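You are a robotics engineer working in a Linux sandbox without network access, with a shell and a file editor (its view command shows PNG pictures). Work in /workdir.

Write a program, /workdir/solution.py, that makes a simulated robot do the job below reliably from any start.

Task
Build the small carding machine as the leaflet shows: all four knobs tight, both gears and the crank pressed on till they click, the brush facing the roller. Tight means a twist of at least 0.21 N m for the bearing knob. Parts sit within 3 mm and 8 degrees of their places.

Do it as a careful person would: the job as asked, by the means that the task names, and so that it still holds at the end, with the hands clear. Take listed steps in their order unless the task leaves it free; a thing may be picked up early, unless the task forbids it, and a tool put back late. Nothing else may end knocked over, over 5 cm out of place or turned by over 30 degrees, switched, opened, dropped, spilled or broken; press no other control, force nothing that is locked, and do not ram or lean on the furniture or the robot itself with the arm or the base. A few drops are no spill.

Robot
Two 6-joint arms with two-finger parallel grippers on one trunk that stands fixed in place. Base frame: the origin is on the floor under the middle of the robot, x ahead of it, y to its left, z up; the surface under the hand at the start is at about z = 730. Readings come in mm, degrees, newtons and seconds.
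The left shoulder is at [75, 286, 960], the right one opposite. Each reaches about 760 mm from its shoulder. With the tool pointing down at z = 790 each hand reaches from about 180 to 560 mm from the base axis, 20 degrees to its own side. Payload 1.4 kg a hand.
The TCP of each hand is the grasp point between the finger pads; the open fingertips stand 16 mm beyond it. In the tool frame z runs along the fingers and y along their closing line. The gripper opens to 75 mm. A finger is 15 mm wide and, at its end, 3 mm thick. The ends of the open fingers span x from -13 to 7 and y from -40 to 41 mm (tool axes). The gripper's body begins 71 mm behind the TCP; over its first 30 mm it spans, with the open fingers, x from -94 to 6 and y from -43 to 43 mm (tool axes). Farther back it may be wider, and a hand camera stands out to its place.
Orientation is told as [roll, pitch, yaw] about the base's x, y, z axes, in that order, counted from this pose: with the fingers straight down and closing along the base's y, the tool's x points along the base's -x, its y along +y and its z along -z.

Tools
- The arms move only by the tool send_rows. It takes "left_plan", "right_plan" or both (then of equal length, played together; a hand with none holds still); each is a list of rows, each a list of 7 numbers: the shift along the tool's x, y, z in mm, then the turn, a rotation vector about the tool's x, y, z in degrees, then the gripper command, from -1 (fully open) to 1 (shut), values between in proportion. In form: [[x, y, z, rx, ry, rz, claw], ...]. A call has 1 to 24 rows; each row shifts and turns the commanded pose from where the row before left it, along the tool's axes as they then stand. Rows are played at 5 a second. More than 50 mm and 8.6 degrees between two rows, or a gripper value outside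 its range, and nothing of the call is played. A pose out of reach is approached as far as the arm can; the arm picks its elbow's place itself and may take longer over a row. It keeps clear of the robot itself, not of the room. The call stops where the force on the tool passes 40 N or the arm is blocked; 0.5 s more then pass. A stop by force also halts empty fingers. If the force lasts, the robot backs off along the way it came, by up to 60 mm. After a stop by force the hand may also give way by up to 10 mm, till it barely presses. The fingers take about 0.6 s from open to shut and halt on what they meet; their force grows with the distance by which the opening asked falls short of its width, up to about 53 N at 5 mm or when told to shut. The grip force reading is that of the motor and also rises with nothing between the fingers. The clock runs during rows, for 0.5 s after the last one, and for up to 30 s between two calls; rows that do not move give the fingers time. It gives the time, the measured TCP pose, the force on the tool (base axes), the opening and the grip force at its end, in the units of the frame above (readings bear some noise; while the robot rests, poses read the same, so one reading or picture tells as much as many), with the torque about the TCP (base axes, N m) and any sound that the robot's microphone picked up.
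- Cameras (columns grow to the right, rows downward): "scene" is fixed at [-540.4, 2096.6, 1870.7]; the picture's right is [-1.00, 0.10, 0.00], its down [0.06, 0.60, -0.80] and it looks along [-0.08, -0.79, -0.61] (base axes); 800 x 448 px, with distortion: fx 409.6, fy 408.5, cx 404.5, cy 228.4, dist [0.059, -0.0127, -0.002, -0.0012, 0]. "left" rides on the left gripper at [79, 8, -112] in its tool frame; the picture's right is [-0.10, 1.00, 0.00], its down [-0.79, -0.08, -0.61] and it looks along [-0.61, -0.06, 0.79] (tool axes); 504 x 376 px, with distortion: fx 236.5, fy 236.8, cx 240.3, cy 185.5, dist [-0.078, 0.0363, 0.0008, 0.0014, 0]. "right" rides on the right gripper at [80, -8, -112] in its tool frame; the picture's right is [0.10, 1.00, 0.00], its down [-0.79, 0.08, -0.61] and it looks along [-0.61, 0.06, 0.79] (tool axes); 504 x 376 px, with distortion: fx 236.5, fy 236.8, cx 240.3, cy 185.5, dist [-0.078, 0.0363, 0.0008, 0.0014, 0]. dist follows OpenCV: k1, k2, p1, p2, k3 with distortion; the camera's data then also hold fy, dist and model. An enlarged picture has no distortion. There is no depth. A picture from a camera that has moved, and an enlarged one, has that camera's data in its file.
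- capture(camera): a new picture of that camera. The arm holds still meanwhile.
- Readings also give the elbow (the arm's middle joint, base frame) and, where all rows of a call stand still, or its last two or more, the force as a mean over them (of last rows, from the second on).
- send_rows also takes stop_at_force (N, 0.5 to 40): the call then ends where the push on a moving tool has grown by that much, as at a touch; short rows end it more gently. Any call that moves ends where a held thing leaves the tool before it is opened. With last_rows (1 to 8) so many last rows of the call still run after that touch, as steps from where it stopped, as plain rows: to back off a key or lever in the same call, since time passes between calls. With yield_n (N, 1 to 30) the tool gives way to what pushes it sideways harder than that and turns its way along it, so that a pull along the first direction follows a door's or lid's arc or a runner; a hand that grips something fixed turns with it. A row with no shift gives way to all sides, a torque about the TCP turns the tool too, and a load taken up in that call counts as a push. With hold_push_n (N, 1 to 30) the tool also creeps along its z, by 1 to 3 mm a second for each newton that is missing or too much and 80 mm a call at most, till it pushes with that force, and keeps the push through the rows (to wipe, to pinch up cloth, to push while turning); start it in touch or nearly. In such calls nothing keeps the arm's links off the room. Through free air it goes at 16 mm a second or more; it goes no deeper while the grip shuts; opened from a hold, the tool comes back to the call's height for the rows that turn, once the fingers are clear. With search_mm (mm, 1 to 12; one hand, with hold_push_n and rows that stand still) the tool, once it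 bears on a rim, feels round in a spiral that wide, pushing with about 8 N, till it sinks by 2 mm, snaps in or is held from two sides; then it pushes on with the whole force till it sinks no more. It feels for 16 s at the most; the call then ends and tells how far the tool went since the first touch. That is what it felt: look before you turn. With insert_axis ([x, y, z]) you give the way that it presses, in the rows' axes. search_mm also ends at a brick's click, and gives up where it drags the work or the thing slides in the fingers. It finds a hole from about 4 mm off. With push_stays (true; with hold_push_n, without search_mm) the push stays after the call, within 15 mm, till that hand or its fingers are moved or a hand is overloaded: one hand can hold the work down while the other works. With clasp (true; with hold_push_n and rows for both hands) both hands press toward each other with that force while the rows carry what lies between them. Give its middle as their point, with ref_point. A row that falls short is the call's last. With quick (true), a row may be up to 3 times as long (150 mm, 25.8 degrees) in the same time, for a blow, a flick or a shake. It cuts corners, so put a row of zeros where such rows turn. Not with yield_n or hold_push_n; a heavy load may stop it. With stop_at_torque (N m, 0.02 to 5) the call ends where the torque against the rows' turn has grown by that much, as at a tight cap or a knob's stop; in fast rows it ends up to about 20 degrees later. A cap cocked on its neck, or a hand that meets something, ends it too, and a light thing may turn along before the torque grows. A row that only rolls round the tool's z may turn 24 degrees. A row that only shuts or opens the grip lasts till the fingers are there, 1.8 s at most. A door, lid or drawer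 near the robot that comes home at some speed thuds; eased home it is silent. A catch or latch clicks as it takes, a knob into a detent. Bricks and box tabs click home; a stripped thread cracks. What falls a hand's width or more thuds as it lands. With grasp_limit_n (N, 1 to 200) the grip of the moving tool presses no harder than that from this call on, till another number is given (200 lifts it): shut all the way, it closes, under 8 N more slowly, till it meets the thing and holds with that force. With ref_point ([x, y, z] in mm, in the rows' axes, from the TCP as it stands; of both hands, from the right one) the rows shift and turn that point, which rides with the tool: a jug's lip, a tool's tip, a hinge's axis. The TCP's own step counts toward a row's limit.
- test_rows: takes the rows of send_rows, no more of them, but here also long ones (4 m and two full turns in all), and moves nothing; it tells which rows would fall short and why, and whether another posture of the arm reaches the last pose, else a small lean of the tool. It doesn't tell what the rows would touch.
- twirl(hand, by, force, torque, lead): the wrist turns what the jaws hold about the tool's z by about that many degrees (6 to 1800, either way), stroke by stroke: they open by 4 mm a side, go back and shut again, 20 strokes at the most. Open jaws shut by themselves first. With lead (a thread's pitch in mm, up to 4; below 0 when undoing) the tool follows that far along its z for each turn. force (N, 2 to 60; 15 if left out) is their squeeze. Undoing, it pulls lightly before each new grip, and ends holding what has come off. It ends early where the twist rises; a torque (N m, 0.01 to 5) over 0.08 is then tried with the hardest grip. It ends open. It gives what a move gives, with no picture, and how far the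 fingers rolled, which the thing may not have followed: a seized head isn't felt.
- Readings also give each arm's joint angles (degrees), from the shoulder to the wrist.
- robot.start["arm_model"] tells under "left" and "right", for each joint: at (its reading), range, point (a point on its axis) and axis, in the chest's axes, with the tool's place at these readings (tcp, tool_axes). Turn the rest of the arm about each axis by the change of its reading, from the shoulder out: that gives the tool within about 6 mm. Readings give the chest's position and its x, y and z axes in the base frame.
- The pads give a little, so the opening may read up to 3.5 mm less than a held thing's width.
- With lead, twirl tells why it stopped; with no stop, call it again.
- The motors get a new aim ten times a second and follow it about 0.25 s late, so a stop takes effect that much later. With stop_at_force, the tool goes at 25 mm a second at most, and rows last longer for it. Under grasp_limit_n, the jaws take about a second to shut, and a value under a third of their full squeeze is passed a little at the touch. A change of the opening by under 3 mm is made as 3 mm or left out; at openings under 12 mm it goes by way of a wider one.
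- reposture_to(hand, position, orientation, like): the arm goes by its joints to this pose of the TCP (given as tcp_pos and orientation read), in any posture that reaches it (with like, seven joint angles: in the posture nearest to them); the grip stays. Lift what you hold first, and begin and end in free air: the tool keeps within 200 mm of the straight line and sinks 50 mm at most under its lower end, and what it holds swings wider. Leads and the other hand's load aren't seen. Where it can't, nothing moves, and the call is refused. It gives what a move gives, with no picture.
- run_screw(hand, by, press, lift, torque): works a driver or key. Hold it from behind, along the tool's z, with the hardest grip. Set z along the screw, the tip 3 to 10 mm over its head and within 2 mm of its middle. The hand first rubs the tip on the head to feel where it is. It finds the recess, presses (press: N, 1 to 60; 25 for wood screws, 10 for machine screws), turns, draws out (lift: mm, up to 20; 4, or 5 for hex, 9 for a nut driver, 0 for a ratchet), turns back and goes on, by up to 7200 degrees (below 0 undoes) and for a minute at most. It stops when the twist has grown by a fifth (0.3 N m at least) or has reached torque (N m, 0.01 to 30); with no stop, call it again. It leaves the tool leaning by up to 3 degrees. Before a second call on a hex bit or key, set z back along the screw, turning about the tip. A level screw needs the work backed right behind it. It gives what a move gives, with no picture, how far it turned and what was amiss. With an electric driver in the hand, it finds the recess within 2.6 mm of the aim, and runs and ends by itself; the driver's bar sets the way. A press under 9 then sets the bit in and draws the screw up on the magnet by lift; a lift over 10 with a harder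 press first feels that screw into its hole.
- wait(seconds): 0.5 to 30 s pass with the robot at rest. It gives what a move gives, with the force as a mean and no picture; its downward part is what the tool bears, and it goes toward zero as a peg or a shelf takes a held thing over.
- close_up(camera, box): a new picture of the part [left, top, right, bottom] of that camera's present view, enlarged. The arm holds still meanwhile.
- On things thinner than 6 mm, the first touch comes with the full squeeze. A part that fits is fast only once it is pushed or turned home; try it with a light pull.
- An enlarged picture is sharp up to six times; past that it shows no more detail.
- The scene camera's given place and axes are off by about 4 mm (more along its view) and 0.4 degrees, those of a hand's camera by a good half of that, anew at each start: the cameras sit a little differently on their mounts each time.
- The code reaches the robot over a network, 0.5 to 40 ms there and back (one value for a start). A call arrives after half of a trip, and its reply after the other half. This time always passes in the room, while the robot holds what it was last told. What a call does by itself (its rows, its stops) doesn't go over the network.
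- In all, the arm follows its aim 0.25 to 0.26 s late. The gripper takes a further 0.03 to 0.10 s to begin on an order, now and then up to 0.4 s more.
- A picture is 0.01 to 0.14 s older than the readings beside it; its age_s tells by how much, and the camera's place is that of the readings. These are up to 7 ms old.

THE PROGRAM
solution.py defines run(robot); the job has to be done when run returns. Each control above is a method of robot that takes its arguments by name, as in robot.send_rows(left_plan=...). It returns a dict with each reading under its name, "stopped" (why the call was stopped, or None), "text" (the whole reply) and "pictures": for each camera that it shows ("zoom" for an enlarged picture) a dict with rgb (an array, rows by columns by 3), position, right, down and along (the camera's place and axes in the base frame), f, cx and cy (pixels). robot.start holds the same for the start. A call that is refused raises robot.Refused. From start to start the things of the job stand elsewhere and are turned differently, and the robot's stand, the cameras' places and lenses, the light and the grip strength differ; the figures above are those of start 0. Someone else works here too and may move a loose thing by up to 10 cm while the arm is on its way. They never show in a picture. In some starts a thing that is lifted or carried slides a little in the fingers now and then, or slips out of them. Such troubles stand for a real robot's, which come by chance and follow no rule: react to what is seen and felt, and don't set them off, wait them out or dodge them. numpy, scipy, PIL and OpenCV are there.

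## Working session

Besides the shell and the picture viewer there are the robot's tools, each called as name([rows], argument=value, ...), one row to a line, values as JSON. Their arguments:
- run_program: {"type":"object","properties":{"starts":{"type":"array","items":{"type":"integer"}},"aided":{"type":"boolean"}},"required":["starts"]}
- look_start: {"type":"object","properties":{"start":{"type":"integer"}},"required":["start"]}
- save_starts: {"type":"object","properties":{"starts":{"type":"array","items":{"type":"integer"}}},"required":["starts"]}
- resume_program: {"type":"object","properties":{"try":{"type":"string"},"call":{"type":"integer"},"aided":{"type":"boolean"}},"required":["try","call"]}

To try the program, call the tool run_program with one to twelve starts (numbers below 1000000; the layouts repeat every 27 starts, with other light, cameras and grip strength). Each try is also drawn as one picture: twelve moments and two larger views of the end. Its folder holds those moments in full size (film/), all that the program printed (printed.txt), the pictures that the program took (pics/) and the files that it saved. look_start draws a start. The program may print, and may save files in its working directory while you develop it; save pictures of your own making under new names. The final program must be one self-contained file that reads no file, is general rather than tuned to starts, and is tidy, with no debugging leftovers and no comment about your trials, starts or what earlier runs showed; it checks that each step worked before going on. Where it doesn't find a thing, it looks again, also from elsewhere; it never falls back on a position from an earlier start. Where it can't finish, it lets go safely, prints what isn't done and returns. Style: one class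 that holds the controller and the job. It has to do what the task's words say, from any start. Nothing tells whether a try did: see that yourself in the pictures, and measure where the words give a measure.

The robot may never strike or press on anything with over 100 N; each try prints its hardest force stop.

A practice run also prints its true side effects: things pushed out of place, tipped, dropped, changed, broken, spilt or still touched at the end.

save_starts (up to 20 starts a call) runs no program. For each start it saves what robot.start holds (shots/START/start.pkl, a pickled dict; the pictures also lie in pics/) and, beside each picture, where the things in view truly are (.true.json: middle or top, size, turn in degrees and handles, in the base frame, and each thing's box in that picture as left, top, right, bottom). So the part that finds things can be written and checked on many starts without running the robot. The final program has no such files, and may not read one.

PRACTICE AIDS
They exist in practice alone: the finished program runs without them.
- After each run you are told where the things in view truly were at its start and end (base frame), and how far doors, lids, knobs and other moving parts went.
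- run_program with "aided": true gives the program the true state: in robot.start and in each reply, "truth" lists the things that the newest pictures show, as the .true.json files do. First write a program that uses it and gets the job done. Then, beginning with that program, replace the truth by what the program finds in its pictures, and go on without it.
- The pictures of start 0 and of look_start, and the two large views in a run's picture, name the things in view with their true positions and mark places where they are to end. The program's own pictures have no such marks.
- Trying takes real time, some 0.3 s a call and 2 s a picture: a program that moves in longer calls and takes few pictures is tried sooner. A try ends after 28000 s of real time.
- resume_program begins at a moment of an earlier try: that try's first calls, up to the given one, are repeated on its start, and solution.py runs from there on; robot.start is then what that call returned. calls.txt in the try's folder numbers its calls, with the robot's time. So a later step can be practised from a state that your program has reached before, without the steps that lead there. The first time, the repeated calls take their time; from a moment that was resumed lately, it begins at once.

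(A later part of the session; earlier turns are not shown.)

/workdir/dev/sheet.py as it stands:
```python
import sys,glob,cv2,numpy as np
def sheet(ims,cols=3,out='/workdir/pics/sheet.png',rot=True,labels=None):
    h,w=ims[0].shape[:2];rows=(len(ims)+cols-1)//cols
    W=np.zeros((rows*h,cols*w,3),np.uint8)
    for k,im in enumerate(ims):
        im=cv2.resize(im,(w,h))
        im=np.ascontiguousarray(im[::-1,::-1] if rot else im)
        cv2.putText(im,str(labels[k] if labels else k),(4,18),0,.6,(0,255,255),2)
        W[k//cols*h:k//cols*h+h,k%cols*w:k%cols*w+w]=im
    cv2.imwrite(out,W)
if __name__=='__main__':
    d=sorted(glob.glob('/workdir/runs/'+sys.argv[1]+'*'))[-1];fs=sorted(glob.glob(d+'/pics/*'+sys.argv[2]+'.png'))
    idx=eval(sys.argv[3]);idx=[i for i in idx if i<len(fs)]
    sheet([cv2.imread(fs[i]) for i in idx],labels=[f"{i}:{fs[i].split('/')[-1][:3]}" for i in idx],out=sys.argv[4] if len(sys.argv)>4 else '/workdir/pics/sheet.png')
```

```bash
cd /workdir; cat dev/src/i_handling.py
```

```text
    # ------------------------------------------------------------ handling a part

    def views_of(self, thing, hands, spots=()):
        """From each camera, a view of a thing with its surroundings and enlarged ones of the spots it can see."""
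        T, views = self.where(thing), []
        for hand in hands:
            views.append(self.snap(hand, carry(T, thing.model.centre + (thing.model.extent + 25) * CUBE)))
            for spot in spots:
                pixel = self.project(views[-1], carry(inverse(self.camera(hand)), [spot]))
                if length(thing.model.extent) > 40 and self.in_view(views[-1], pixel)[0]:
                    views.insert(0, self.snap(hand, spot + 20 * CUBE))
        return views

    def holds(self, hand, width):
        return max(width - 7.5, 0.35 * width) < self.opening(hand) < width + 3

    def watch(self, thing, hands, spots=()):
        """Measure anew how a held part sits in the fingers, and how it stands to what is round it."""
        if not self.holds(thing.parent, self.arms[thing.parent].width):
            raise Trouble(f'the {thing.kind} has left the fingers')
        if not self.confirm(thing, self.views_of(thing, hands, spots), SLIP, 10 * Z):
            raise Trouble(f'the {thing.kind} is not seen in the fingers')

    def grasp(self, thing, hold):
        """Take a part from the other hand, or take it up from where it lies."""
        hand, giver = hold.hand, thing.parent if isinstance(thing.parent, str) else None
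        arm, spot, planned = self.arms[hand], [10 * Z], self.where(thing)
        lean = 0 if giver else LEANS[self.lean_costs(hand, thing, hold.tool[None], np.array([hold.width]), LEANS).argmin()]
        tool, wide = askew(hold.tool, lean), hold.width + SPARE + abs(lean) / 3
        self.ready(hand, wide)
        self.travel(hand, self.joints_for(hand, planned @ tool @ pose(-BACK_OFF * Z))[0])
        for back in (BACK_OFF, 0):
            self.settle(hand, self.where(thing) @ tool @ pose(-back * Z), spot, 1 + back / 10)
            if giver:
                self.watch(thing, SIDE)
            elif back:
                seen = self.confirm(thing, self.views_of(thing, [hand]), [2, 2, 0.5, 1, 1, 1])
                if not seen or length(difference(planned, self.where(thing))) > 12:
                    thing.checked, thing.left_at = False, None
                    raise Trouble(f'the {thing.kind} is not where it was')
            else:
                self.loosen(thing, [0.5] * 6)
                self.absorb(self.views_of(thing, [hand]))
        self.settle(hand, self.where(thing) @ tool, spot, 1.0)
        self.fingers(hand, 0)
        if not (self.holds(hand, hold.width) or self.holds(hand, hold.width + abs(lean) / 3)):
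            self.fingers(hand, wide)
            self.back_off(hand)
            thing.checked = False
            raise Trouble(f'the grip on the {thing.kind} missed')
        way, held = self.way_out(thing), inverse(self.where(hand)) @ self.where(thing) @ hold.tool
        squared = pose(held[:3, 3] * [1, 0, 1], turning(np.degrees(np.cross(held[:3, 1], Y))) @ held[:3, :3])
        self.believe(thing, hand, squared @ inverse(hold.tool), [0.1] * 6)
        self.loosen(thing, [0.5, 0.4, 0.5 + abs(lean) / 5, 0.8, 1, 0.8], 10 * Z)
        arm.load, arm.width, thing.left_at = thing, hold.width, None
        if giver:
            self.arms[giver].load = None
            self.fingers(giver, self.arms[giver].width + SPARE)
            self.back_off(giver)
        else:
            self.glide(hand, shifted(self.where(hand), way + abs(lean) / 2 * Z), 5)
        self.watch(thing, SIDE if giver else [hand])

    def back_off(self, hand):
        self.glide(hand, self.where(hand) @ pose(-BACK_OFF * Z))

    def release(self, thing, parent):
        """Open the fingers and draw the hand back; the part then rides on parent."""
        hand = thing.parent
        self.believe(thing, parent, inverse(self.where(parent)) @ self.where(thing), [1, 1, 2, 2, 2, 1])
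        self.arms[hand].load, thing.left_at = None, (parent, thing.local)
        self.fingers(hand, self.arms[hand].width + SPARE)
        self.back_off(hand)

    def free_spots(self, model, sides, keep_off):
        """Poses at which a part can lie flat with room round it, also off the (model, pose) pairs in keep_off."""
        bench, set_down, count = self.where(self.bench), self.heights(), 6000
        R = spin(2, self.random.uniform(0, 360, count)) @ sides[self.random.integers(len(sides), size=count)]
        places = carry(bench, self.random.uniform([-160, -540, 0], [160, 640, 0], (count, 3)))
        poses = set_down(model, pose(places, R) @ pose(-model.centre), np.zeros(count, int))
        x, y, _ = np.abs(np.moveaxis(carry(inverse(bench) @ poses, model.cloud[::3]), -1, 0))
        poses = poses[(x < 162).all(1) & ((y < 437).all(1) | (y > 440).all(1))]
        for shift in [0 * X, *spin(2, np.arange(0, 360, 45)) @ (20 * X)]:
            poses = poses[set_down(model, shifted(poses, shift), np.ones(len(poses), int))[:, 2, 3] < poses[:, 2, 3] + 1]
        return poses[self.room_off(model, poses, keep_off) > 26]

    @staticmethod
    def room_off(model, poses, keep_off):
        """How far a part at each of some poses stays from all the (model, pose) pairs in keep_off."""
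        gaps = np.full(len(poses), np.inf)
        for other, T in keep_off:
            points = carry(inverse(T) @ poses, model.cloud[::3])
            gaps = np.minimum(gaps, distance(other, points.reshape(-1, 3)).reshape(points.shape[:2]).min(1))
        return gaps

    def vacate(self, keep_off):
        """Lay aside the loose parts that are in the way of the (model, pose) pairs in keep_off."""
        for thing in self.loose_parts():
            if self.room_off(thing.model, self.where(thing)[None], keep_off)[0] < 14 and not self.relocate(thing, keep_off):
                self.uncover(thing, keep_off)
                self.relocate(thing, keep_off)

    def loose_parts(self):
        return [t for t in self.things if t.kind in LOOSE and t.parent is self.bench and not t.lost]

    def put_down(self, thing, sides=None, keep_off=()):
        """Lay a held part on a free spot in easy reach, on one of the given sides or else little turned."""
        hand = thing.parent
        if sides is None or not stands(thing.model, sides).all():
            sides = Rotation.create_group('O').as_matrix()
            sides = sides[np.argsort(-(sides[:, 2] @ self.where(thing)[2, :3]) - 0.9 * stands(thing.model, sides))[:12]]
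        poses = self.free_spots(thing.model, sides, keep_off)
        tools = poses @ inverse(thing.local)
        costs = self.hold_costs(hand, tools, np.full(len(tools), self.arms[hand].width), 40 * Z, [thing], -3)
        costs += 25 * np.exp(-self.gaps(carry(poses, thing.model.cloud), 0.0, [thing, self.bench], 50.0) / 10)
        costs += 10 * ~stands(thing.model, poses[:, :3, :3]) + 3 * (1 - poses[:, 2, 2]) + np.abs(poses[:, 0, 3] - 420) / 40
        costs += length(difference(tools, self.where(hand)[None])) / 150
        costs += 4 * (self.room_off(thing.model, poses, [(FORECOURT, self.where(self.frame))]) < 14)
        if not np.isfinite(costs).any():
            raise Trouble(f'there is no free spot for the {thing.kind}')
        goal = poses[costs.argmin()]
        self.travel(hand, self.joints_for(hand, shifted(goal, 25 * Z) @ inverse(thing.local))[0])
        self.watch(thing, [hand])
        with contextlib.suppress(Trouble):
            self.settle(hand, shifted(goal, 14 * Z) @ inverse(thing.local), carry(thing.local, [thing.model.centre]), 2.5)
        self.glide(hand, shifted(goal, -2 * Z) @ inverse(thing.local), 3)
        self.release(thing, self.bench)
        thing.checked = False
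        self.make_sure(thing)

    def relocate(self, thing, keep_off=()):
        """Take a part up with the easiest grip, if there is any, and lay it down elsewhere on the same side."""
        self.make_sure(thing)
        grips, starts, side = GRIPS[thing.kind], self.start_costs(thing), self.where(thing)[None, :3, :3]
        hand = min(SIDE, key=lambda hand: (grips.cost + starts[hand]).min())
        best = (grips.cost + starts[hand]).argmin()
        if np.isinf(starts[hand][best]):
            return False
        self.grasp(thing, SimpleNamespace(hand=hand, tool=grips.tool[best], width=grips.width[best]))
        self.put_down(thing, side, keep_off)
        return True

    def uncover(self, thing, keep_off=()):
        """Make room for the fingers round a part by laying aside the loose parts that keep them from it."""
        T = self.where(thing)
        near = sorted((t for t in self.loose_parts() if t is not thing), key=lambda t: self.gap_between(t, thing))
        for count in range(1, min(len(near), 3) + 1):
            if any(np.isfinite(costs).any() for costs in self.start_costs(thing, near[:count]).values()):
                moved = [self.relocate(t, [(ELBOW_ROOM, pose(T[:3, 3])), (thing.model, T), *keep_off]) for t in near[:count]]
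                if any(moved):
                    return
        thing.checked = False
        raise Trouble(f'the {thing.kind} is out of reach')

    def gap_between(self, thing, other):
        return self.room_off(thing.model, self.where(thing)[None], [(other.model, self.where(other))])[0]

    def hand_over(self, thing, hold):
        """Pass a part to the other hand in the given grip, if there is a place where the hands can meet for that."""
        giver, taker, options = thing.parent, hold.hand, []
        poses, own = self.meeting_poses(thing, 12000), inverse(thing.local)
        cost = (self.meeting_costs(giver, poses, own[None]) + self.meeting_costs(taker, poses, hold.tool[None]))[:, 0]
        cost += np.maximum(self.where(self.bench)[0, 3] - 150 - poses[:, 0, 3], 0) / 25
        for k in np.argsort(cost)[:min(np.isfinite(cost).sum(), 60)]:
            q = self.joints_for(giver, poses[k] @ own)[0]
            taking = self.joints_for(taker, poses[k] @ hold.tool @ pose(np.outer([0, -BACK_OFF], Z)))[0]
            centres, radii = self.arm_shape(giver, q)
            room = min(self.clearance(giver, q[None], with_load=True)[0], self.clearance(taker, taking).min(),
                       self.arms_gap(*self.arm_shape(taker, taking), centres[radii > 20], radii[radii > 20]).min() + 10)
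            if room > 25:
                centres, radii = self.read_shape(giver, q)
                seeming = self.arms_gap(*self.read_shape(taker, taking), centres[radii > 9], radii[radii > 9]).min()
                options.append((cost[k] + max(12 - seeming, 0) / 2, q))
                if seeming > 12:
                    break
        if options:
            self.rest(taker)
            self.travel(giver, min(options, key=lambda option: option[0])[1])
            self.grasp(thing, hold)

    def fetch(self, thing, place):
        """Get a part into a hand, in a grip with which it can be put on its seat."""
        grips, ends = GRIPS[thing.kind], self.end_costs(thing, place)
        if all(np.isinf(costs).all() for costs in ends.values()):
            raise Trouble(f'the place of the {place.name} is out of reach')
        if isinstance(thing.parent, str):
            self.watch(thing, [thing.parent])
        for _ in range(8):
            hand = thing.parent
            if not isinstance(hand, str):
                self.make_sure(thing)
                holds = self.plan(thing, self.start_costs(thing), ends)
                if holds:
                    self.grasp(thing, holds[0])
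                elif not self.relocate(thing):
                    self.uncover(thing)
                continue
            turned = grips.turns @ inverse(thing.local)
            costs = self.seat_costs(hand, thing, place, turned, np.full(len(turned), self.arms[hand].width), 2)
            ends['held'] = costs.min()
            holds = self.plan(thing, {side: np.full(len(grips.cost), np.inf) for side in SIDE}, ends)
            if len(holds) == 1:
                thing.local = inverse(turned[costs.argmin()])
                return
            if holds:
                self.hand_over(thing, holds[1])
            else:
                self.put_down(thing)
        raise Trouble(f'there is no good grip on the {thing.kind}')

    def post_watcher(self, thing, spots, way):
        """Bring the free hand's camera to where it sees the spots from another side. Gives the cameras to use."""
        hand = thing.parent
        points = (spots[:, None] + 9 * CUBE).reshape(-1, 3)
        sight = unit(points.mean(0) - self.camera(hand)[:3, 3])
        for q in self.viewpoints(OTHER[hand], points, (230, 300, 380, 470), [self.frame], [sight, -Z], way)[:4]:
            with contextlib.suppress(Trouble):
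                self.go_to(OTHER[hand], q)
                return list(SIDE)
        return [hand]

    def engage(self, thing, place):
        """Line a held part up with its seat and feel it in by a few millimetres. Gives the cameras that see it."""
        hand, way = thing.parent, self.where(self.frame)[:3, :3] @ place.way
        bite = min(place.entry - place.rest + 2, 9)

        def tool(short):
            return self.target(place, short) @ inverse(thing.local)

        def spots():
            return carry(self.target(place, place.entry), place.spots)

        self.travel(hand, self.joints_for(hand, tool(place.entry + place.hover))[0])
        hands = self.post_watcher(thing, spots(), way)
        self.watch(thing, hands)
        if self.frame.support < 0.42 and not self.frame.checked:
            raise Trouble('the frame is not where it was')
        for _ in range(5):
            if place.hover > HOVER:
                self.settle(hand, tool(place.entry + place.hover - 4), carry(thing.local, place.spots), 1.8, way)
                self.watch(thing, hands)
                self.settle(hand, tool(place.entry + place.hover - 8), carry(thing.local, place.spots), 1.2, way)
            self.settle(hand, tool(place.entry + 8), carry(thing.local, place.spots), 1.8, way)
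            self.watch(thing, hands, spots())
            self.settle(hand, tool(place.entry + 1), carry(thing.local, place.spots), 0.8, way, (4.5, 2))
            bottom = tool(place.entry - bite)
            self.glide(hand, bottom, 2.5)
            for radius in (1.5, 3):
                if (self.where(hand) - bottom)[:3, 3] @ way > bite - 4.5:
                    self.stir(hand, tool(place.entry - 2), way, radius, spots().mean(0), FEEL)
                    self.glide(hand, bottom, 2.5)
            self.watch(thing, hands)
            short, aside = self.offset(thing, place)
            if short.max() < place.entry - 2.5 and aside.max() < 2.5:
                return hands
            self.glide(hand, tool(place.entry + place.hover))
        raise Trouble(f'the {thing.kind} does not go in')

    def stir(self, hand, goal, way, radius, point, force):
        """Circle about a pose in a spiral that opens and closes again, bearing lightly against way at a point."""
        across, rows = unit(np.cross(way, [0.1, 1, 0.1])), np.arange(20)[:, None]
        angle, size = rows * 2 * np.pi / 6.5, radius * np.interp(rows, (0, 7, 15, 19), (0.4, 1, 1, 0))
        self.trace(hand, shifted(goal, size * (np.cos(angle) * across + np.sin(angle) * np.cross(way, across))),
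                   np.interp(rows, (0, 2, 17, 19), (0.3, 1, 1, 0)) * self.effort(hand, -force * way, point))

    def set_on(self, thing, place):
        """Put a held part on its seat and let go."""
        hand = thing.parent
        hands = self.engage(thing, place)
        way = self.where(self.frame)[:3, :3] @ place.way
        bottom = self.target(place, place.rest - 2) @ inverse(thing.local)
        self.glide(hand, bottom, 4)
        if (self.where(hand) - bottom)[:3, 3] @ way > 5 or place.axle is not None:
            self.stir(hand, bottom, way, 1.2, carry(self.where(thing), place.spots).mean(0), 2 * FEEL)
        self.release(thing, self.frame)
        self.loosen(self.frame, BUDGE / 2)
        self.frame.checked = False
        return hands

    def review(self, thing, place, hands):
        """See whether a part that was let go stayed where the fingers left it or settled on its seat."""
        views = self.views_of(thing, hands)
        thing.lost = True
        self.absorb(views)
        short = 0 if place.axle is None else self.offset(thing, place)[0][0]
        doubt = [1, 1, 1.5, 2, 2, 1] if place.axle is None else [1, 1, 1.5, 4, 6, 2]
        trials = [self.try_pose(thing, T, views, doubt) for T in (self.where(thing), self.target(place, short))]
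        best = max(trials, key=lambda trial: trial.evidence)
        self.restore(best.state)
        if best.support < LIKELY:
            thing.checked = False
            raise Trouble(f'the {place.name} is not seen in its place')
        if thing.kind == 'block' and self.notch_evidence(thing, best.pose, views) < 4:
            thing.checked, thing.left_at = False, None
            raise Trouble(f'the notches of the {place.name} are not seen')

    def is_on(self, thing, place):
        """Whether a part sits on its seat, or far enough on it to be screwed or pressed home."""
        short, aside = self.offset(thing, place)
        allowed = place.entry - 3 if place.rest else 1.8
        return not isinstance(thing.parent, str) and np.abs(short).max() < allowed and aside.max() < 2.5
```

```bash
cd /workdir; sed -n 311,490p runs/058_start56/log.txt | cut -c1-190
```

```text
 419   540  CHECKPOINT near cap
 419   540  > inspect cap
 421   544   look#85 r cam [0.2 0.6 -0.3] | frame 0.00/0  | cap 0.86/224 [0.0 0.2 0.0 0.3 -0.0 0.0]
 423   546   look#86 r cam [0.2 0.4 -0.9] | frame 0.00/0  | cap 0.76/221 [0.0 -0.0 -0.0 0.3 0.0 -0.0]
 423   546   guises cap *38.8(8.8) -9.5(-10.9) 10.4(-19.6) -5.3(-7.0)
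 423   546   find cap True 0.85 [633.1 -417.2 743.4] up [-0.0 -0.0 1.0]
 423   546  offset short [-81.7 -81.5] entry 31 aside [301.9 461.1]
 423   546  plan cap 20.9 right at[0.0 62.5 13.0] z[0.0 -0.5 -0.9] left at[-0.0 -83.9 10.8] z[0.0 0.3 -0.9]
 423   546  > grasp cap
 424   551   fingers right 28 -> 27.9
 427   556   settle right 1 miss [1.1 -1.8 3.4]
 428   556   look#87 r cam [-0.4 -1.0 -0.2] | frame 0.00/0  | cap 0.97/181 [-0.5 -0.5 0.1 -0.3 0.2 -0.0]
 430   559   settle right 2 miss [-0.2 0.1 0.3]
 431   559   look#88 r cam [0.2 -0.5 0.2] | frame 0.00/0  | cap 0.90/196 [0.9 0.2 -0.0 0.1 -0.2 -0.0]
 432   560   settle right 1 miss [0.0 -0.8 0.3]
 433   560   fingers right 0 -> 16.9
 435   562   look#89 r cam [0.2 0.0 -0.2] | frame 0.00/0  | cap 0.98/111 [-0.2 -0.1 0.2 0.2 -0.0 -0.0]
 435   562  plan cap 16.7 right at[0.0 61.7 13.4] z[0.0 -0.5 -0.9] left at[-0.0 -83.9 10.8] z[0.0 0.3 -0.9]
 435   562  > hand_over cap
 439   573   > grasp cap
 440   574    fingers left 28 -> 28.2
 443   579    settle left 1 miss [0.8 0.6 -0.9]
 445   579    look#90 lr cam [0.6 1.3 -0.1] [0.5 -0.7 0.3] | frame 0.85/175  | cap 0.91/229 [-0.0 0.1 0.1 -0.3 0.1 0.2]
 447   582    settle left 2 miss [0.9 -0.0 0.4]
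 449   582    look#91 lr cam [-0.4 -0.6 0.1] [0.0 0.0 0.0] | frame 0.85/174  | cap 0.90/231 [0.4 0.0 0.1 -0.0 0.3 0.0]
 450   584    settle left 1 miss [0.6 -0.0 1.1]
 451   585    fingers left 0 -> 17.2
 452   586    fingers right 28 -> 27.9
 455   588    look#92 lr cam [0.1 -0.0 0.0] [0.2 1.2 0.1] | frame 0.86/179  | cap 0.92/231 [0.5 -0.1 -0.1 -0.0 0.2 0.1]
 455   588  plan cap 2.7 left at[0.0 -83.4 11.2] z[0.0 0.3 -0.9]
 455   588  > engage cap near cap
 460   596   look#93 lr cam [-1.1 -0.7 -0.4] [0.1 -0.4 0.1] | frame 0.88/365  | cap 0.91/206 [-0.1 0.2 -0.6 -0.6 -0.1 0.3]
 461   598   settle left 1 miss [0.7 -0.1 -2.2 -0.2 -0.5 -1.4]
 467   598   look#94 rrlllr cam [-0.1 0.1 -0.2] [-0.4 0.1 -0.8] | frame 0.81/704  | cap 0.91/634 [0.2 0.1 0.2 -0.4 0.2 0.1]
 470   603   settle left 3 miss [-0.0 -0.4 2.3 0.4 -0.2 1.8]
 473   605   look#95 lr cam [0.7 -0.3 0.5] [0.0 0.0 0.1] | frame 0.85/354  | cap 0.78/215 [-0.5 0.0 0.0 -0.1 -0.1 0.0]
 473   605   offset short [19.7 20.3] entry 31 aside [0.3 0.7]
 474   608  > release cap frame
 475   608   fingers left 28 -> 27.9
 476   610  > review cap near cap
 478   610   look#96 lr cam [0.5 -0.5 -0.1] [0.1 0.2 0.0] | frame 0.78/425  | cap 0.78/215 [0.0 0.0 0.0 0.0 0.0 0.0]
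 478   610  offset short [0.5 0.6] entry 31 aside [0.8 0.7]
 478   610 > mount far left washer
 478   610  real 960 {'close_up': 81, 'send_rows': 292}
 478   610  CHECKPOINT far left washer
 478   610  > drag
 478   610   stud [-40.0 -108.0 0.0] way [-6.5 -1.4 -0.0] right at [-51.8 -108.0 110.1] z [1.0 0.0 -0.2] y [0.0 1.0 0.0]
 479   612   fingers right 16 -> 15.8
 482   617   look#97 r cam [-0.5 1.0 0.4] | frame 0.92/123  | cap 0.94/67 [0.3 -0.0 0.0 -0.3 -0.0 -0.0]
 483   618   settle right 1 miss [-1.1 0.5 -0.4]
 484   618   look#98 r cam [-0.0 0.1 -0.1] | frame 0.90/124  | cap 0.94/67 [0.1 0.0 0.0 -0.0 -0.0 0.0]
 485   620   settle right 1 miss [-0.1 -0.7 2.8]
 486   621   fingers right 0 -> 5.1
 487   622   drawn; left [-2.4 -1.4 0.3 0.0 0.2 -0.2] effort [0.1 0.5 1.4 2.9 -1.4 0.2] F [10.9 2.3 0.0]
 489   624   fingers right 16 -> 16.1
 490   626  > find_frame
 493   630   look#99 r cam [0.4 -0.6 -0.1] | frame 0.92/223  | cap 0.91/125 [0.4 -0.0 0.1 0.1 -0.1 -0.3]
 496   635   look#100 l cam [-0.1 0.1 -0.8] | frame 0.76/305  | cap 0.92/144 [-0.2 -0.2 0.1 0.1 -0.3 0.3]
 496   635   frame at [-58.5 0.5 0.0 0.1 -0.2 21.7]
 496   635  > drag
 496   635   stud [-40.0 -108.0 0.0] way [-3.4 -0.7 -0.0] right at [-51.8 -108.0 110.1] z [1.0 0.0 -0.2] y [0.0 1.0 0.0]
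 497   640   fingers right 16 -> 16.1
 500   645   look#101 r cam [0.4 0.6 0.2] | frame 0.95/124  | cap 0.95/66 [0.0 0.0 -0.0 -0.0 -0.0 -0.0]
 501   646   settle right 1 miss [-0.4 -0.0 0.4]
 502   646   look#102 r cam [0.1 0.2 -0.0] | frame 0.96/121  | cap 0.96/65 [-0.0 0.0 0.0 -0.0 -0.0 -0.0]
 503   648   settle right 1 miss [-0.3 -0.7 2.1]
 504   649   fingers right 0 -> 5.1
 505   650   drawn; left [-1.9 0.1 0.3 0.0 0.0 -0.1] effort [0.2 0.5 1.4 3.0 -1.4 0.2] F [7.4 2.4 0.3]
 507   652   fingers right 16 -> 16.1
 508   654  > find_frame
 511   659   look#103 r cam [0.2 -0.6 -0.2] | frame 0.92/255  | cap 0.94/137 [0.0 -0.0 0.0 0.0 -0.1 -0.0]
 513   661   look#104 l cam [0.0 0.3 -0.2] | frame 0.75/306  | cap 0.92/155 [-0.0 -0.0 0.0 0.0 -0.1 0.0]
 513   661   frame at [-58.8 0.2 0.1 0.1 -0.2 21.5]
 513   661  > drag
 513   661   stud [-40.0 -108.0 0.0] way [-2.7 -0.6 -0.0] right at [-51.8 -108.0 110.1] z [1.0 0.0 -0.2] y [0.0 1.0 0.0]
 514   667   fingers right 16 -> 16.1
 517   672   look#105 r cam [0.0 0.5 0.1] | frame 0.96/118  | cap 0.96/64 [-0.0 0.0 0.0 -0.0 -0.0 -0.0]
 518   673   settle right 1 miss [-0.6 0.3 0.4]
 519   673   look#106 r cam [0.0 0.4 -0.0] | frame 0.96/123  | cap 0.96/64 [-0.0 0.0 0.0 -0.0 -0.0 -0.0]
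 520   675   settle right 1 miss [-0.2 -0.7 1.4]
 521   676   fingers right 0 -> 5.1
 522   677   drawn; left [-1.8 -1.0 0.2 -0.1 -0.0 -0.3] effort [0.2 0.5 1.4 3.0 -1.4 0.2] F [10.1 2.4 -1.1]
 524   679   fingers right 16 -> 16.1
 525   681  > find_frame
 528   686   look#107 r cam [-0.2 0.0 0.3] | frame 0.90/260  | cap 0.93/136 [0.0 -0.0 -0.0 0.0 -0.0 -0.0]
 530   688   look#108 l cam [0.2 0.3 -0.1] | frame 0.75/295  | cap 0.93/149 [0.0 -0.0 0.0 0.0 -0.1 0.0]
 530   688   frame at [-58.8 0.1 0.1 0.1 -0.2 21.5]
 530   688  > drag
 530   688   stud [-40.0 -108.0 0.0] way [-2.7 -0.6 -0.0] right at [-51.8 -108.0 110.1] z [1.0 0.0 -0.2] y [0.0 1.0 0.0]
 531   694   fingers right 16 -> 16.1
 534   699   look#109 r cam [-0.3 -0.1 -0.0] | frame 0.95/122  | cap 0.96/63 [0.0 0.0 -0.0 -0.0 -0.0 -0.0]
 535   700   settle right 1 miss [-1.0 0.9 -2.0]
 536   700   look#110 r cam [0.4 -0.4 -0.2] | frame 0.92/132  | cap 0.95/66 [-0.0 0.0 0.0 -0.0 -0.0 -0.0]
 537   702   settle right 1 miss [-0.5 -1.2 1.5]
 538   703   fingers right 0 -> 5.1
 539   704   drawn; left [-1.6 -1.0 0.3 0.0 -0.1 -0.3] effort [0.2 0.5 1.4 3.0 -1.3 0.2] F [8.4 2.2 -0.8]
 541   706   fingers right 16 -> 16.1
 542   707  > find_frame
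 545   712   look#111 r cam [0.5 -0.8 -0.1] | frame 0.91/253  | cap 0.95/137 [-0.0 0.0 0.0 0.0 -0.0 -0.0]
 547   714   look#112 l cam [0.0 0.1 0.1] | frame 0.76/307  | cap 0.92/158 [0.0 -0.0 0.0 0.0 -0.1 0.0]
 547   714   frame at [-58.9 0.1 0.1 0.1 -0.3 21.5]
 547   714  > drag
 547   714   stud [-40.0 -108.0 0.0] way [-2.7 -0.6 -0.0] right at [-51.8 -108.0 110.1] z [1.0 0.0 -0.2] y [0.0 1.0 0.0]
 548   720   fingers right 16 -> 16.1
 551   725   look#113 r cam [-0.0 0.3 -0.1] | frame 0.95/123  | cap 0.96/64 [0.0 0.0 0.0 -0.0 -0.0 -0.0]
 552   726   settle right 1 miss [-0.5 0.3 -0.4]
 553   726   look#114 r cam [0.1 0.4 0.0] | frame 0.96/122  | cap 0.96/63 [-0.0 0.0 0.0 -0.0 -0.0 -0.0]
 554   728   settle right 1 miss [0.2 -0.9 0.4]
 555   729   fingers right 0 -> 5.1
 556   730   drawn; left [-1.2 -1.7 0.3 0.0 -0.0 -0.5] effort [0.2 0.5 1.4 3.0 -1.3 0.2] F [8.6 3.0 -0.7]
 558   732   fingers right 16 -> 16.1
 559   734  > find_frame
 562   740   look#115 r cam [0.4 -0.7 -0.0] | frame 0.91/259  | cap 0.95/139 [-0.0 -0.0 -0.0 0.0 -0.0 -0.0]
 564   742   look#116 l cam [0.2 0.5 -0.0] | frame 0.74/297  | cap 0.93/154 [0.0 -0.0 0.0 0.0 -0.0 0.0]
 564   742   frame at [-58.9 0.1 0.1 0.1 -0.3 21.5]
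 564   742  > drag
 564   742   stud [-40.0 108.0 0.0] way [64.7 14.0 0.2] left at [-50.6 111.9 112.1] z [0.9 -0.3 -0.3] y [0.3 0.9 0.0]
 565   748   fingers left 16 -> 16.1
 568   753   look#117 l cam [0.5 -1.3 0.1] | frame 0.77/179  | cap 0.94/96 [0.0 0.0 -0.0 -0.0 0.0 -0.0]
 569   754   settle left 1 miss [-0.4 -1.3 2.6]
 570   754   look#118 l cam [0.2 0.2 -0.2] | frame 0.77/176  | cap 0.96/100 [0.0 0.0 -0.0 -0.0 0.0 -0.0]
 572   756   settle left 2 miss [0.4 -0.3 2.6]
 573   757   fingers left 0 -> 5.1
 574   761   drawn; left [4.0 -16.1 -0.2 -1.3 -0.8 -3.4] effort [-1.4 -0.3 -1.0 -3.2 1.8 -0.3] F [-13.7 4.2 4.3]
 576   763   fingers left 16 -> 16.3
 577   765  > find_frame
 580   768   look#119 r cam [-1.0 1.0 0.2] | frame 0.91/290  | cap 0.86/139 [-0.0 0.0 -0.0 0.0 0.0 -0.0]
 583   773   look#120 l cam [0.7 -0.4 0.8] | frame 0.90/273  | cap 0.86/138 [-0.0 0.0 0.0 0.0 -0.1 -0.0]
 583   773   frame at [-23.1 12.1 0.2 0.1 -0.3 7.2]
 583   773  offset short [-82.9] entry 17 aside [303.1]
 583   773  offset short [-82.7] entry 17 aside [337.9]
 583   773  offset short [-82.6] entry 17 aside [376.3]
 583   773  offset short [-83.0] entry 17 aside [417.1]
 583   773  offset short [-82.6] entry 17 aside [376.3]
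 583   773  plan washer 5.2 left at[-8.6 7.2 8.5] z[0.7 -0.6 -0.5]
 583   773  > grasp washer
 584   782   fingers left 32 -> 32.1
 588   794   settle left 1 miss [-0.5 -1.8 3.3]
 589   794   look#121 l cam [-0.0 -0.4 0.4] | frame 0.00/0  | washer 0.71/89 [0.0 0.2 0.0 0.5 -0.5 0.0]
 591   796   settle left 2 miss [0.2 -0.5 1.3]
 592   796   look#122 l cam [-0.9 -0.7 0.4] | frame 0.00/0  | washer 0.88/53 [0.8 -0.7 -0.1 0.2 -0.6 0.0]
 593   797   settle left 1 miss [-0.2 -0.2 -0.1]
 594   798   fingers left 0 -> 20.7
 596   800   look#123 l cam [0.9 1.4 -0.9] | frame 0.00/0  | washer 0.83/51 [-0.6 -0.1 -0.5 0.6 -2.1 -0.9]
 596   800  plan washer 1.9 left at[-7.9 6.6 8.7] z[0.7 -0.5 -0.5]
 596   800  > engage washer far left washer
 603   815   look#124 lr cam [0.6 -0.2 0.4] [0.9 -0.5 0.7] | frame 0.77/122  | washer 0.93/45 [1.8 -0.0 -1.7 -0.1 1.1 0.2]
 605   817   settle left 2 miss [0.9 1.1 -1.2]
 607   817   look#125 lr cam [-0.5 -0.9 -0.1] [-0.2 -0.4 0.1] | frame 0.64/146  | washer 0.92/47 [1.3 0.0 -1.9 -0.0 0.6 0.1]
 610   821   settle left 3 miss [-0.4 0.1 1.0]
 612   826   stir 1.5 [2.1 -1.7 -0.1 -0.4 -0.7 -0.0] -> [1.2 -0.0 0.6 -0.2 -0.2 -0.1]
 614   832   stir 3 [2.4 -1.4 0.6 -0.1 -0.5 -0.3] -> [2.0 -1.6 1.1 -0.2 -0.4 -0.3]
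 617   833   look#126 lr cam [-0.5 0.6 1.2] [0.0 0.1 -0.3] | frame 0.53/147  | washer 0.90/44 [0.9 0.0 -1.5 -0.0 -0.1 0.0]
 617   833   offset short [16.7] entry 17 aside [2.0]
 620   837   settle left 2 miss [0.3 -0.5 -2.4]
 622   837   look#127 lr cam [-0.3 0.8 -1.4] [-0.0 -0.0 -0.1] | frame 0.63/150  | washer 0.95/45 [1.1 0.1 -1.7 -0.1 -0.1 0.1]
 629   843   settle left 7 miss [0.1 -0.5 -2.1]
 631   849   stir 1.5 [1.6 -0.9 0.4 -0.3 -0.5 -0.3] -> [-0.1 -1.0 1.0 -0.1 -0.2 -0.4]
 633   854   stir 3 [2.0 -1.8 0.5 -0.3 -0.8 -0.3] -> [0.5 -1.9 1.0 -0.3 -0.2 -0.4]
 636   856   look#128 lr cam [-0.7 0.7 1.8] [-0.1 0.2 -0.1] | frame 0.57/149  | washer 0.84/38 [1.0 0.1 -1.7 0.0 -0.1 -0.1]
 636   856   offset short [16.6] entry 17 aside [1.2]
 638   858   settle left 1 miss [-0.5 -0.3 0.0]
 640   858   look#129 lr cam [0.4 -0.3 -0.9] [-0.0 0.0 -0.0] | frame 0.68/136  | washer 0.97/46 [0.9 0.1 -1.4 -0.0 0.0 0.1]
 643   862   settle left 3 miss [0.1 -0.4 1.7]
 645   867   stir 1.5 [1.4 -1.2 0.4 -0.2 -0.5 -0.1] -> [-0.5 -2.4 -2.4 0.1 0.5 -0.0]
 648   868   look#130 lr cam [-0.7 -0.1 0.3] [0.0 0.1 -0.0] | frame 0.55/149  | washer 0.85/39 [0.7 -0.0 -1.2 -0.0 -0.1 -0.0]
 648   868   offset short [9.7] entry 17 aside [0.9]
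 650   875  stir 1.2 [1.0 -1.5 6.5 -0.1 -0.4 0.0] -> [1.2 -3.4 5.2 -0.7 -0.3 -0.3]
 650   875  > release washer frame
 651   876   fingers left 32 -> 31.7
 652   877  > review washer far left washer
 654   877   look#131 lr cam [-0.5 0.1 -0.3] [-0.0 0.1 -0.0] | frame 0.62/197  | washer 0.85/39 [0.0 0.0 0.0 0.0 0.0 0.0]
 654   877  offset short [1.0] entry 17 aside [2.0]
 654   877 > mount near left washer
 654   877  real 1270 {'close_up': 105, 'send_rows': 442}
 654   877  CHECKPOINT near left washer
 654   877  > drag
 654   877   stud [-40.0 -108.0 0.0] way [-17.3 -1.5 -0.0] right at [-51.1 -112.0 110.1] z [0.9 0.3 -0.2] y [-0.3 0.9 0.0]
 655   879   fingers right 16 -> 16.1
 658   884   look#132 r cam [-0.1 0.6 -0.2] | frame 0.89/206  | washer 0.00/0 [0.0 0.0 0.0 0.0 0.0 0.0]
```

```bash
cd /workdir; cat dev/see2.py | head -50; python3 dev/see2.py 058_start56 125 130 131; sed -n 490,500p runs/058_start56/log.txt | cut -c1-200; sed -n 650,730p runs/058_start56/log.txt | cut -c1-220
```

```text
import sys,glob,cv2,numpy as np
from sheet import sheet
ims=[];lab=[]
for a in sys.argv[1:]:
    if '_' in a: d=sorted(glob.glob('/workdir/runs/'+a))[-1];tag=a.split('start')[1];continue
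    n,*k=a.split(':');im=cv2.imread(f'{d}/o/{int(n):03d}.jpg');c=im.shape[1]//504
    for j in ([int(x) for x in k] or range(c)): ims.append(im[:,504*j:504*j+504]);lab.append(f's{tag} {n}:{j}')
sheet(ims,min(len(ims),4 if len(ims)>6 or len(ims)==4 else 3),rot=False,labels=lab)
 658   884   look#132 r cam [-0.1 0.6 -0.2] | frame 0.89/206  | washer 0.00/0 [0.0 0.0 0.0 0.0 0.0 0.0]
 659   885   settle right 1 miss [-0.7 0.5 -0.7]
 660   885   look#133 r cam [0.1 -0.1 -0.2] | frame 0.88/212  | washer 0.00/0 [0.0 0.0 0.0 0.0 0.0 0.0]
 662   888   settle right 2 miss [0.0 -0.1 -0.7]
 663   888   fingers right 0 -> 5.1
 664   890   drawn; left [-4.1 -1.3 -0.1 -0.4 0.7 0.1] effort [0.5 0.5 1.4 3.0 -2.6 0.5] F [11.1 2.4 -0.3]
 665   891   drawn; left [-3.4 -1.0 0.6 -0.2 0.5 0.2] effort [0.5 0.6 1.7 3.5 -2.9 0.6] F [10.6 1.8 -1.1]
 667   893   fingers right 16 -> 16.1
 668   895  > find_frame
 671   900   look#134 r cam [0.6 -0.5 0.3] | frame 0.94/238  | washer 0.41/11 [0.2 -0.3 0.1 -0.0 -0.0 -0.0]
 674   903   look#135 l cam [0.9 0.5 -1.1] | frame 0.85/324  | washer 0.26/26 [0.0 0.0 -0.0 -0.0 0.0 -0.0]
 870  1182  CHECKPOINT far left knob
 870  1182  offset short [-98.6] entry 13 aside [285.2]
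 870  1182  offset short [-99.0] entry 13 aside [266.8]
 870  1182  offset short [-98.7] entry 13 aside [257.4]
 870  1182  offset short [-107.4] entry 13 aside [283.0]
 870  1182  > inspect knob
 874  1193   look#174 r cam [0.4 0.5 -0.4] | frame 0.00/0  | knob 0.85/99 [-0.0 -0.0 0.0 0.0 -0.0 -0.2]
 876  1196   look#175 r cam [1.1 -0.8 -0.3] | frame 0.99/41  | knob 0.85/113 [-0.0 -0.0 -0.0 0.0 0.0 -0.1]
 876  1196   find knob True 0.84 [381.8 -44.2 755.9] up [0.0 0.0 1.0]
 876  1196  offset short [-98.6] entry 13 aside [285.5]
 876  1196  plan knob 1.8 left at[5.3 3.1 32.1] z[-0.7 -0.4 -0.6]
 876  1196  > grasp knob
 877  1199   fingers left 38 -> 38.5
 881  1210   settle left 1 miss [0.4 0.7 1.6]
 882  1210   look#176 l cam [0.7 0.2 -0.2] | frame 0.93/129  | knob 0.81/79 [0.7 0.3 -0.1 0.4 -0.4 0.0]
 883  1211   settle left 1 miss [-0.5 -0.2 1.4]
 884  1211   look#177 l cam [-0.7 -0.6 0.6] | frame 0.89/93  | knob 0.66/82 [0.2 0.1 -0.0 -0.1 -0.4 0.1]
 886  1213   settle left 2 miss [-0.5 -0.6 0.4]
 887  1214   fingers left 0 -> 26.4
 889  1215   look#178 l cam [0.5 0.7 -1.2] | frame 0.90/77  | knob 0.72/67 [-0.3 -0.3 0.3 0.3 -1.4 -0.3]
 889  1215  plan knob 1.0 left at[4.6 2.6 32.8] z[-0.6 -0.4 -0.7]
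 889  1215  > engage knob far left knob
 895  1228   look#179 lr cam [-0.7 -1.3 -0.2] [-0.5 -1.8 -0.4] | frame 0.73/129  | knob 0.82/79 [0.5 0.0 -1.0 0.0 0.2 -0.0]
 896  1230   settle left 1 miss [-0.9 -0.9 3.1]
 898  1230   look#180 lr cam [-0.1 -0.6 -0.0] [0.0 0.1 0.1] | frame 0.77/140  | knob 0.85/80 [-0.1 -0.1 0.3 -0.3 0.1 0.3]
 901  1233   settle left 3 miss [0.1 0.4 2.5]
 904  1234   look#181 lr cam [0.1 -0.4 0.8] [-0.1 0.1 0.0] | frame 0.80/153  | knob 0.83/74 [-0.2 0.0 0.1 0.4 -0.1 -0.3]
 904  1234   offset short [8.7] entry 13 aside [0.4]
 905  1236  > release knob frame
 906  1237   fingers left 38 -> 38.5
 907  1238  > review knob far left knob
 909  1238   look#182 lr cam [0.3 -0.2 0.3] [0.2 0.1 -0.0] | frame 0.64/192  | knob 0.83/74 [0.0 0.0 0.0 0.0 0.0 0.0]
 909  1238  offset short [5.9] entry 13 aside [0.4]
 909  1238  > screw knob far left knob
 909  1238   stroke left 105 [0.8 0.4 -0.5]
 912  1246   fingers left 42 -> 42.5
 915  1250   look#183 l cam [-0.5 0.4 1.0] | frame 0.81/52  | knob 0.74/102 [0.3 -0.3 -0.3 0.1 0.9 0.0]
 915  1250   height 5.53
 916  1251   settle left 1 miss [0.7 1.4 0.8]
 917  1251   look#184 l cam [0.8 0.5 0.2] | frame 0.84/51  | knob 0.80/92 [0.1 -0.5 1.1 0.2 -0.3 -0.0]
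 917  1251   height 6.62
 918  1252   settle left 1 miss [-0.2 1.7 -2.5]
 919  1253   settle left 1 miss [-0.1 1.2 -2.0]
 922  1260   look#185 l cam [1.5 0.5 0.5] | frame 0.61/58  | knob 0.83/67 [0.2 -0.2 -0.7 0.3 -0.0 0.0]
 922  1260   height 5.66
 923  1262   settle left 1 miss [1.0 1.1 -0.9]
 925  1269   settle left 0 miss [-0.4 0.4 -0.3]
 927  1276   settle left 0 miss [0.7 0.3 1.2]
 929  1284   settle left 0 miss [-0.3 0.8 0.6]
 932  1291   look#186 l cam [1.1 0.7 0.4] | frame 0.61/60  | knob 0.80/68 [0.2 -0.2 0.1 0.7 -0.0 0.0]
 932  1291   height 4.63
 933  1292   settle left 1 miss [1.0 1.1 1.9]
 935  1299   settle left 0 miss [-0.0 0.2 2.0]
 938  1307   settle left 1 miss [0.5 -1.0 0.6]
 940  1315   settle left 0 miss [-0.7 -1.0 -0.1]
 943  1322   look#187 l cam [1.2 0.5 0.5] | frame 0.66/45  | knob 0.76/68 [0.2 -0.2 0.0 0.4 0.2 0.0]
 943  1322   height 3.51
 944  1324   settle left 1 miss [-0.0 -1.0 -0.5]
 946  1332   settle left 0 miss [0.7 -0.3 -0.6]
 948  1340   settle left 0 miss [-0.3 -0.5 0.1]
 950  1348   settle left 0 miss [-0.4 -1.5 -0.7]
 953  1356   look#188 l cam [1.0 0.7 0.4] | frame 0.65/43  | knob 0.82/70 [0.2 -0.2 -0.0 0.2 -0.3 0.0]
 953  1356   height 2.32
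 954  1358   settle left 1 miss [0.8 -0.6 1.6]
 956  1366   settle left 0 miss [1.2 -0.7 1.4]
 958  1375   settle left 0 miss [-0.5 -0.5 -0.0]
 960  1384   settle left 0 miss [-0.0 -0.7 0.0]
 963  1393   look#189 l cam [1.0 0.5 0.4] | frame 0.66/37  | knob 0.80/63 [0.1 -0.2 0.1 0.3 -0.3 0.0]
 963  1393   height 1.23
 964  1394   settle left 1 miss [1.0 -0.5 0.9]
 966  1402   settle left 0 miss [0.6 -0.1 0.2]
 968  1410   settle left 0 miss [0.5 -1.2 1.1]
 970  1418   settle left 0 miss [0.2 -0.0 0.3]
 971  1422   STOP left row 12 (left hand): the torque grew by the amount asked; the commande F [-0.3 0.6 1.9] [-0.7 0.1 0.8]  q [17.9 45.3 85.4 -10.9 76.1 -4.9]
 972  1422   fingers left 42 -> 42.0
 973  1422   look#190 l cam [-0.0 -0.4 -0.4] | frame 0.70/73  | knob 0.74/64 [0.1 0.1 -0.3 -0.4 -0.2 0.0]
 973  1422   height 0.08
 974  1424 > mount far right knob
 974  1424  real 1787 {'close_up': 142, 'send_rows': 835}
 974  1424  CHECKPOINT far right knob
 974  1424  offset short [-99.1] entry 13 aside [433.5]
```

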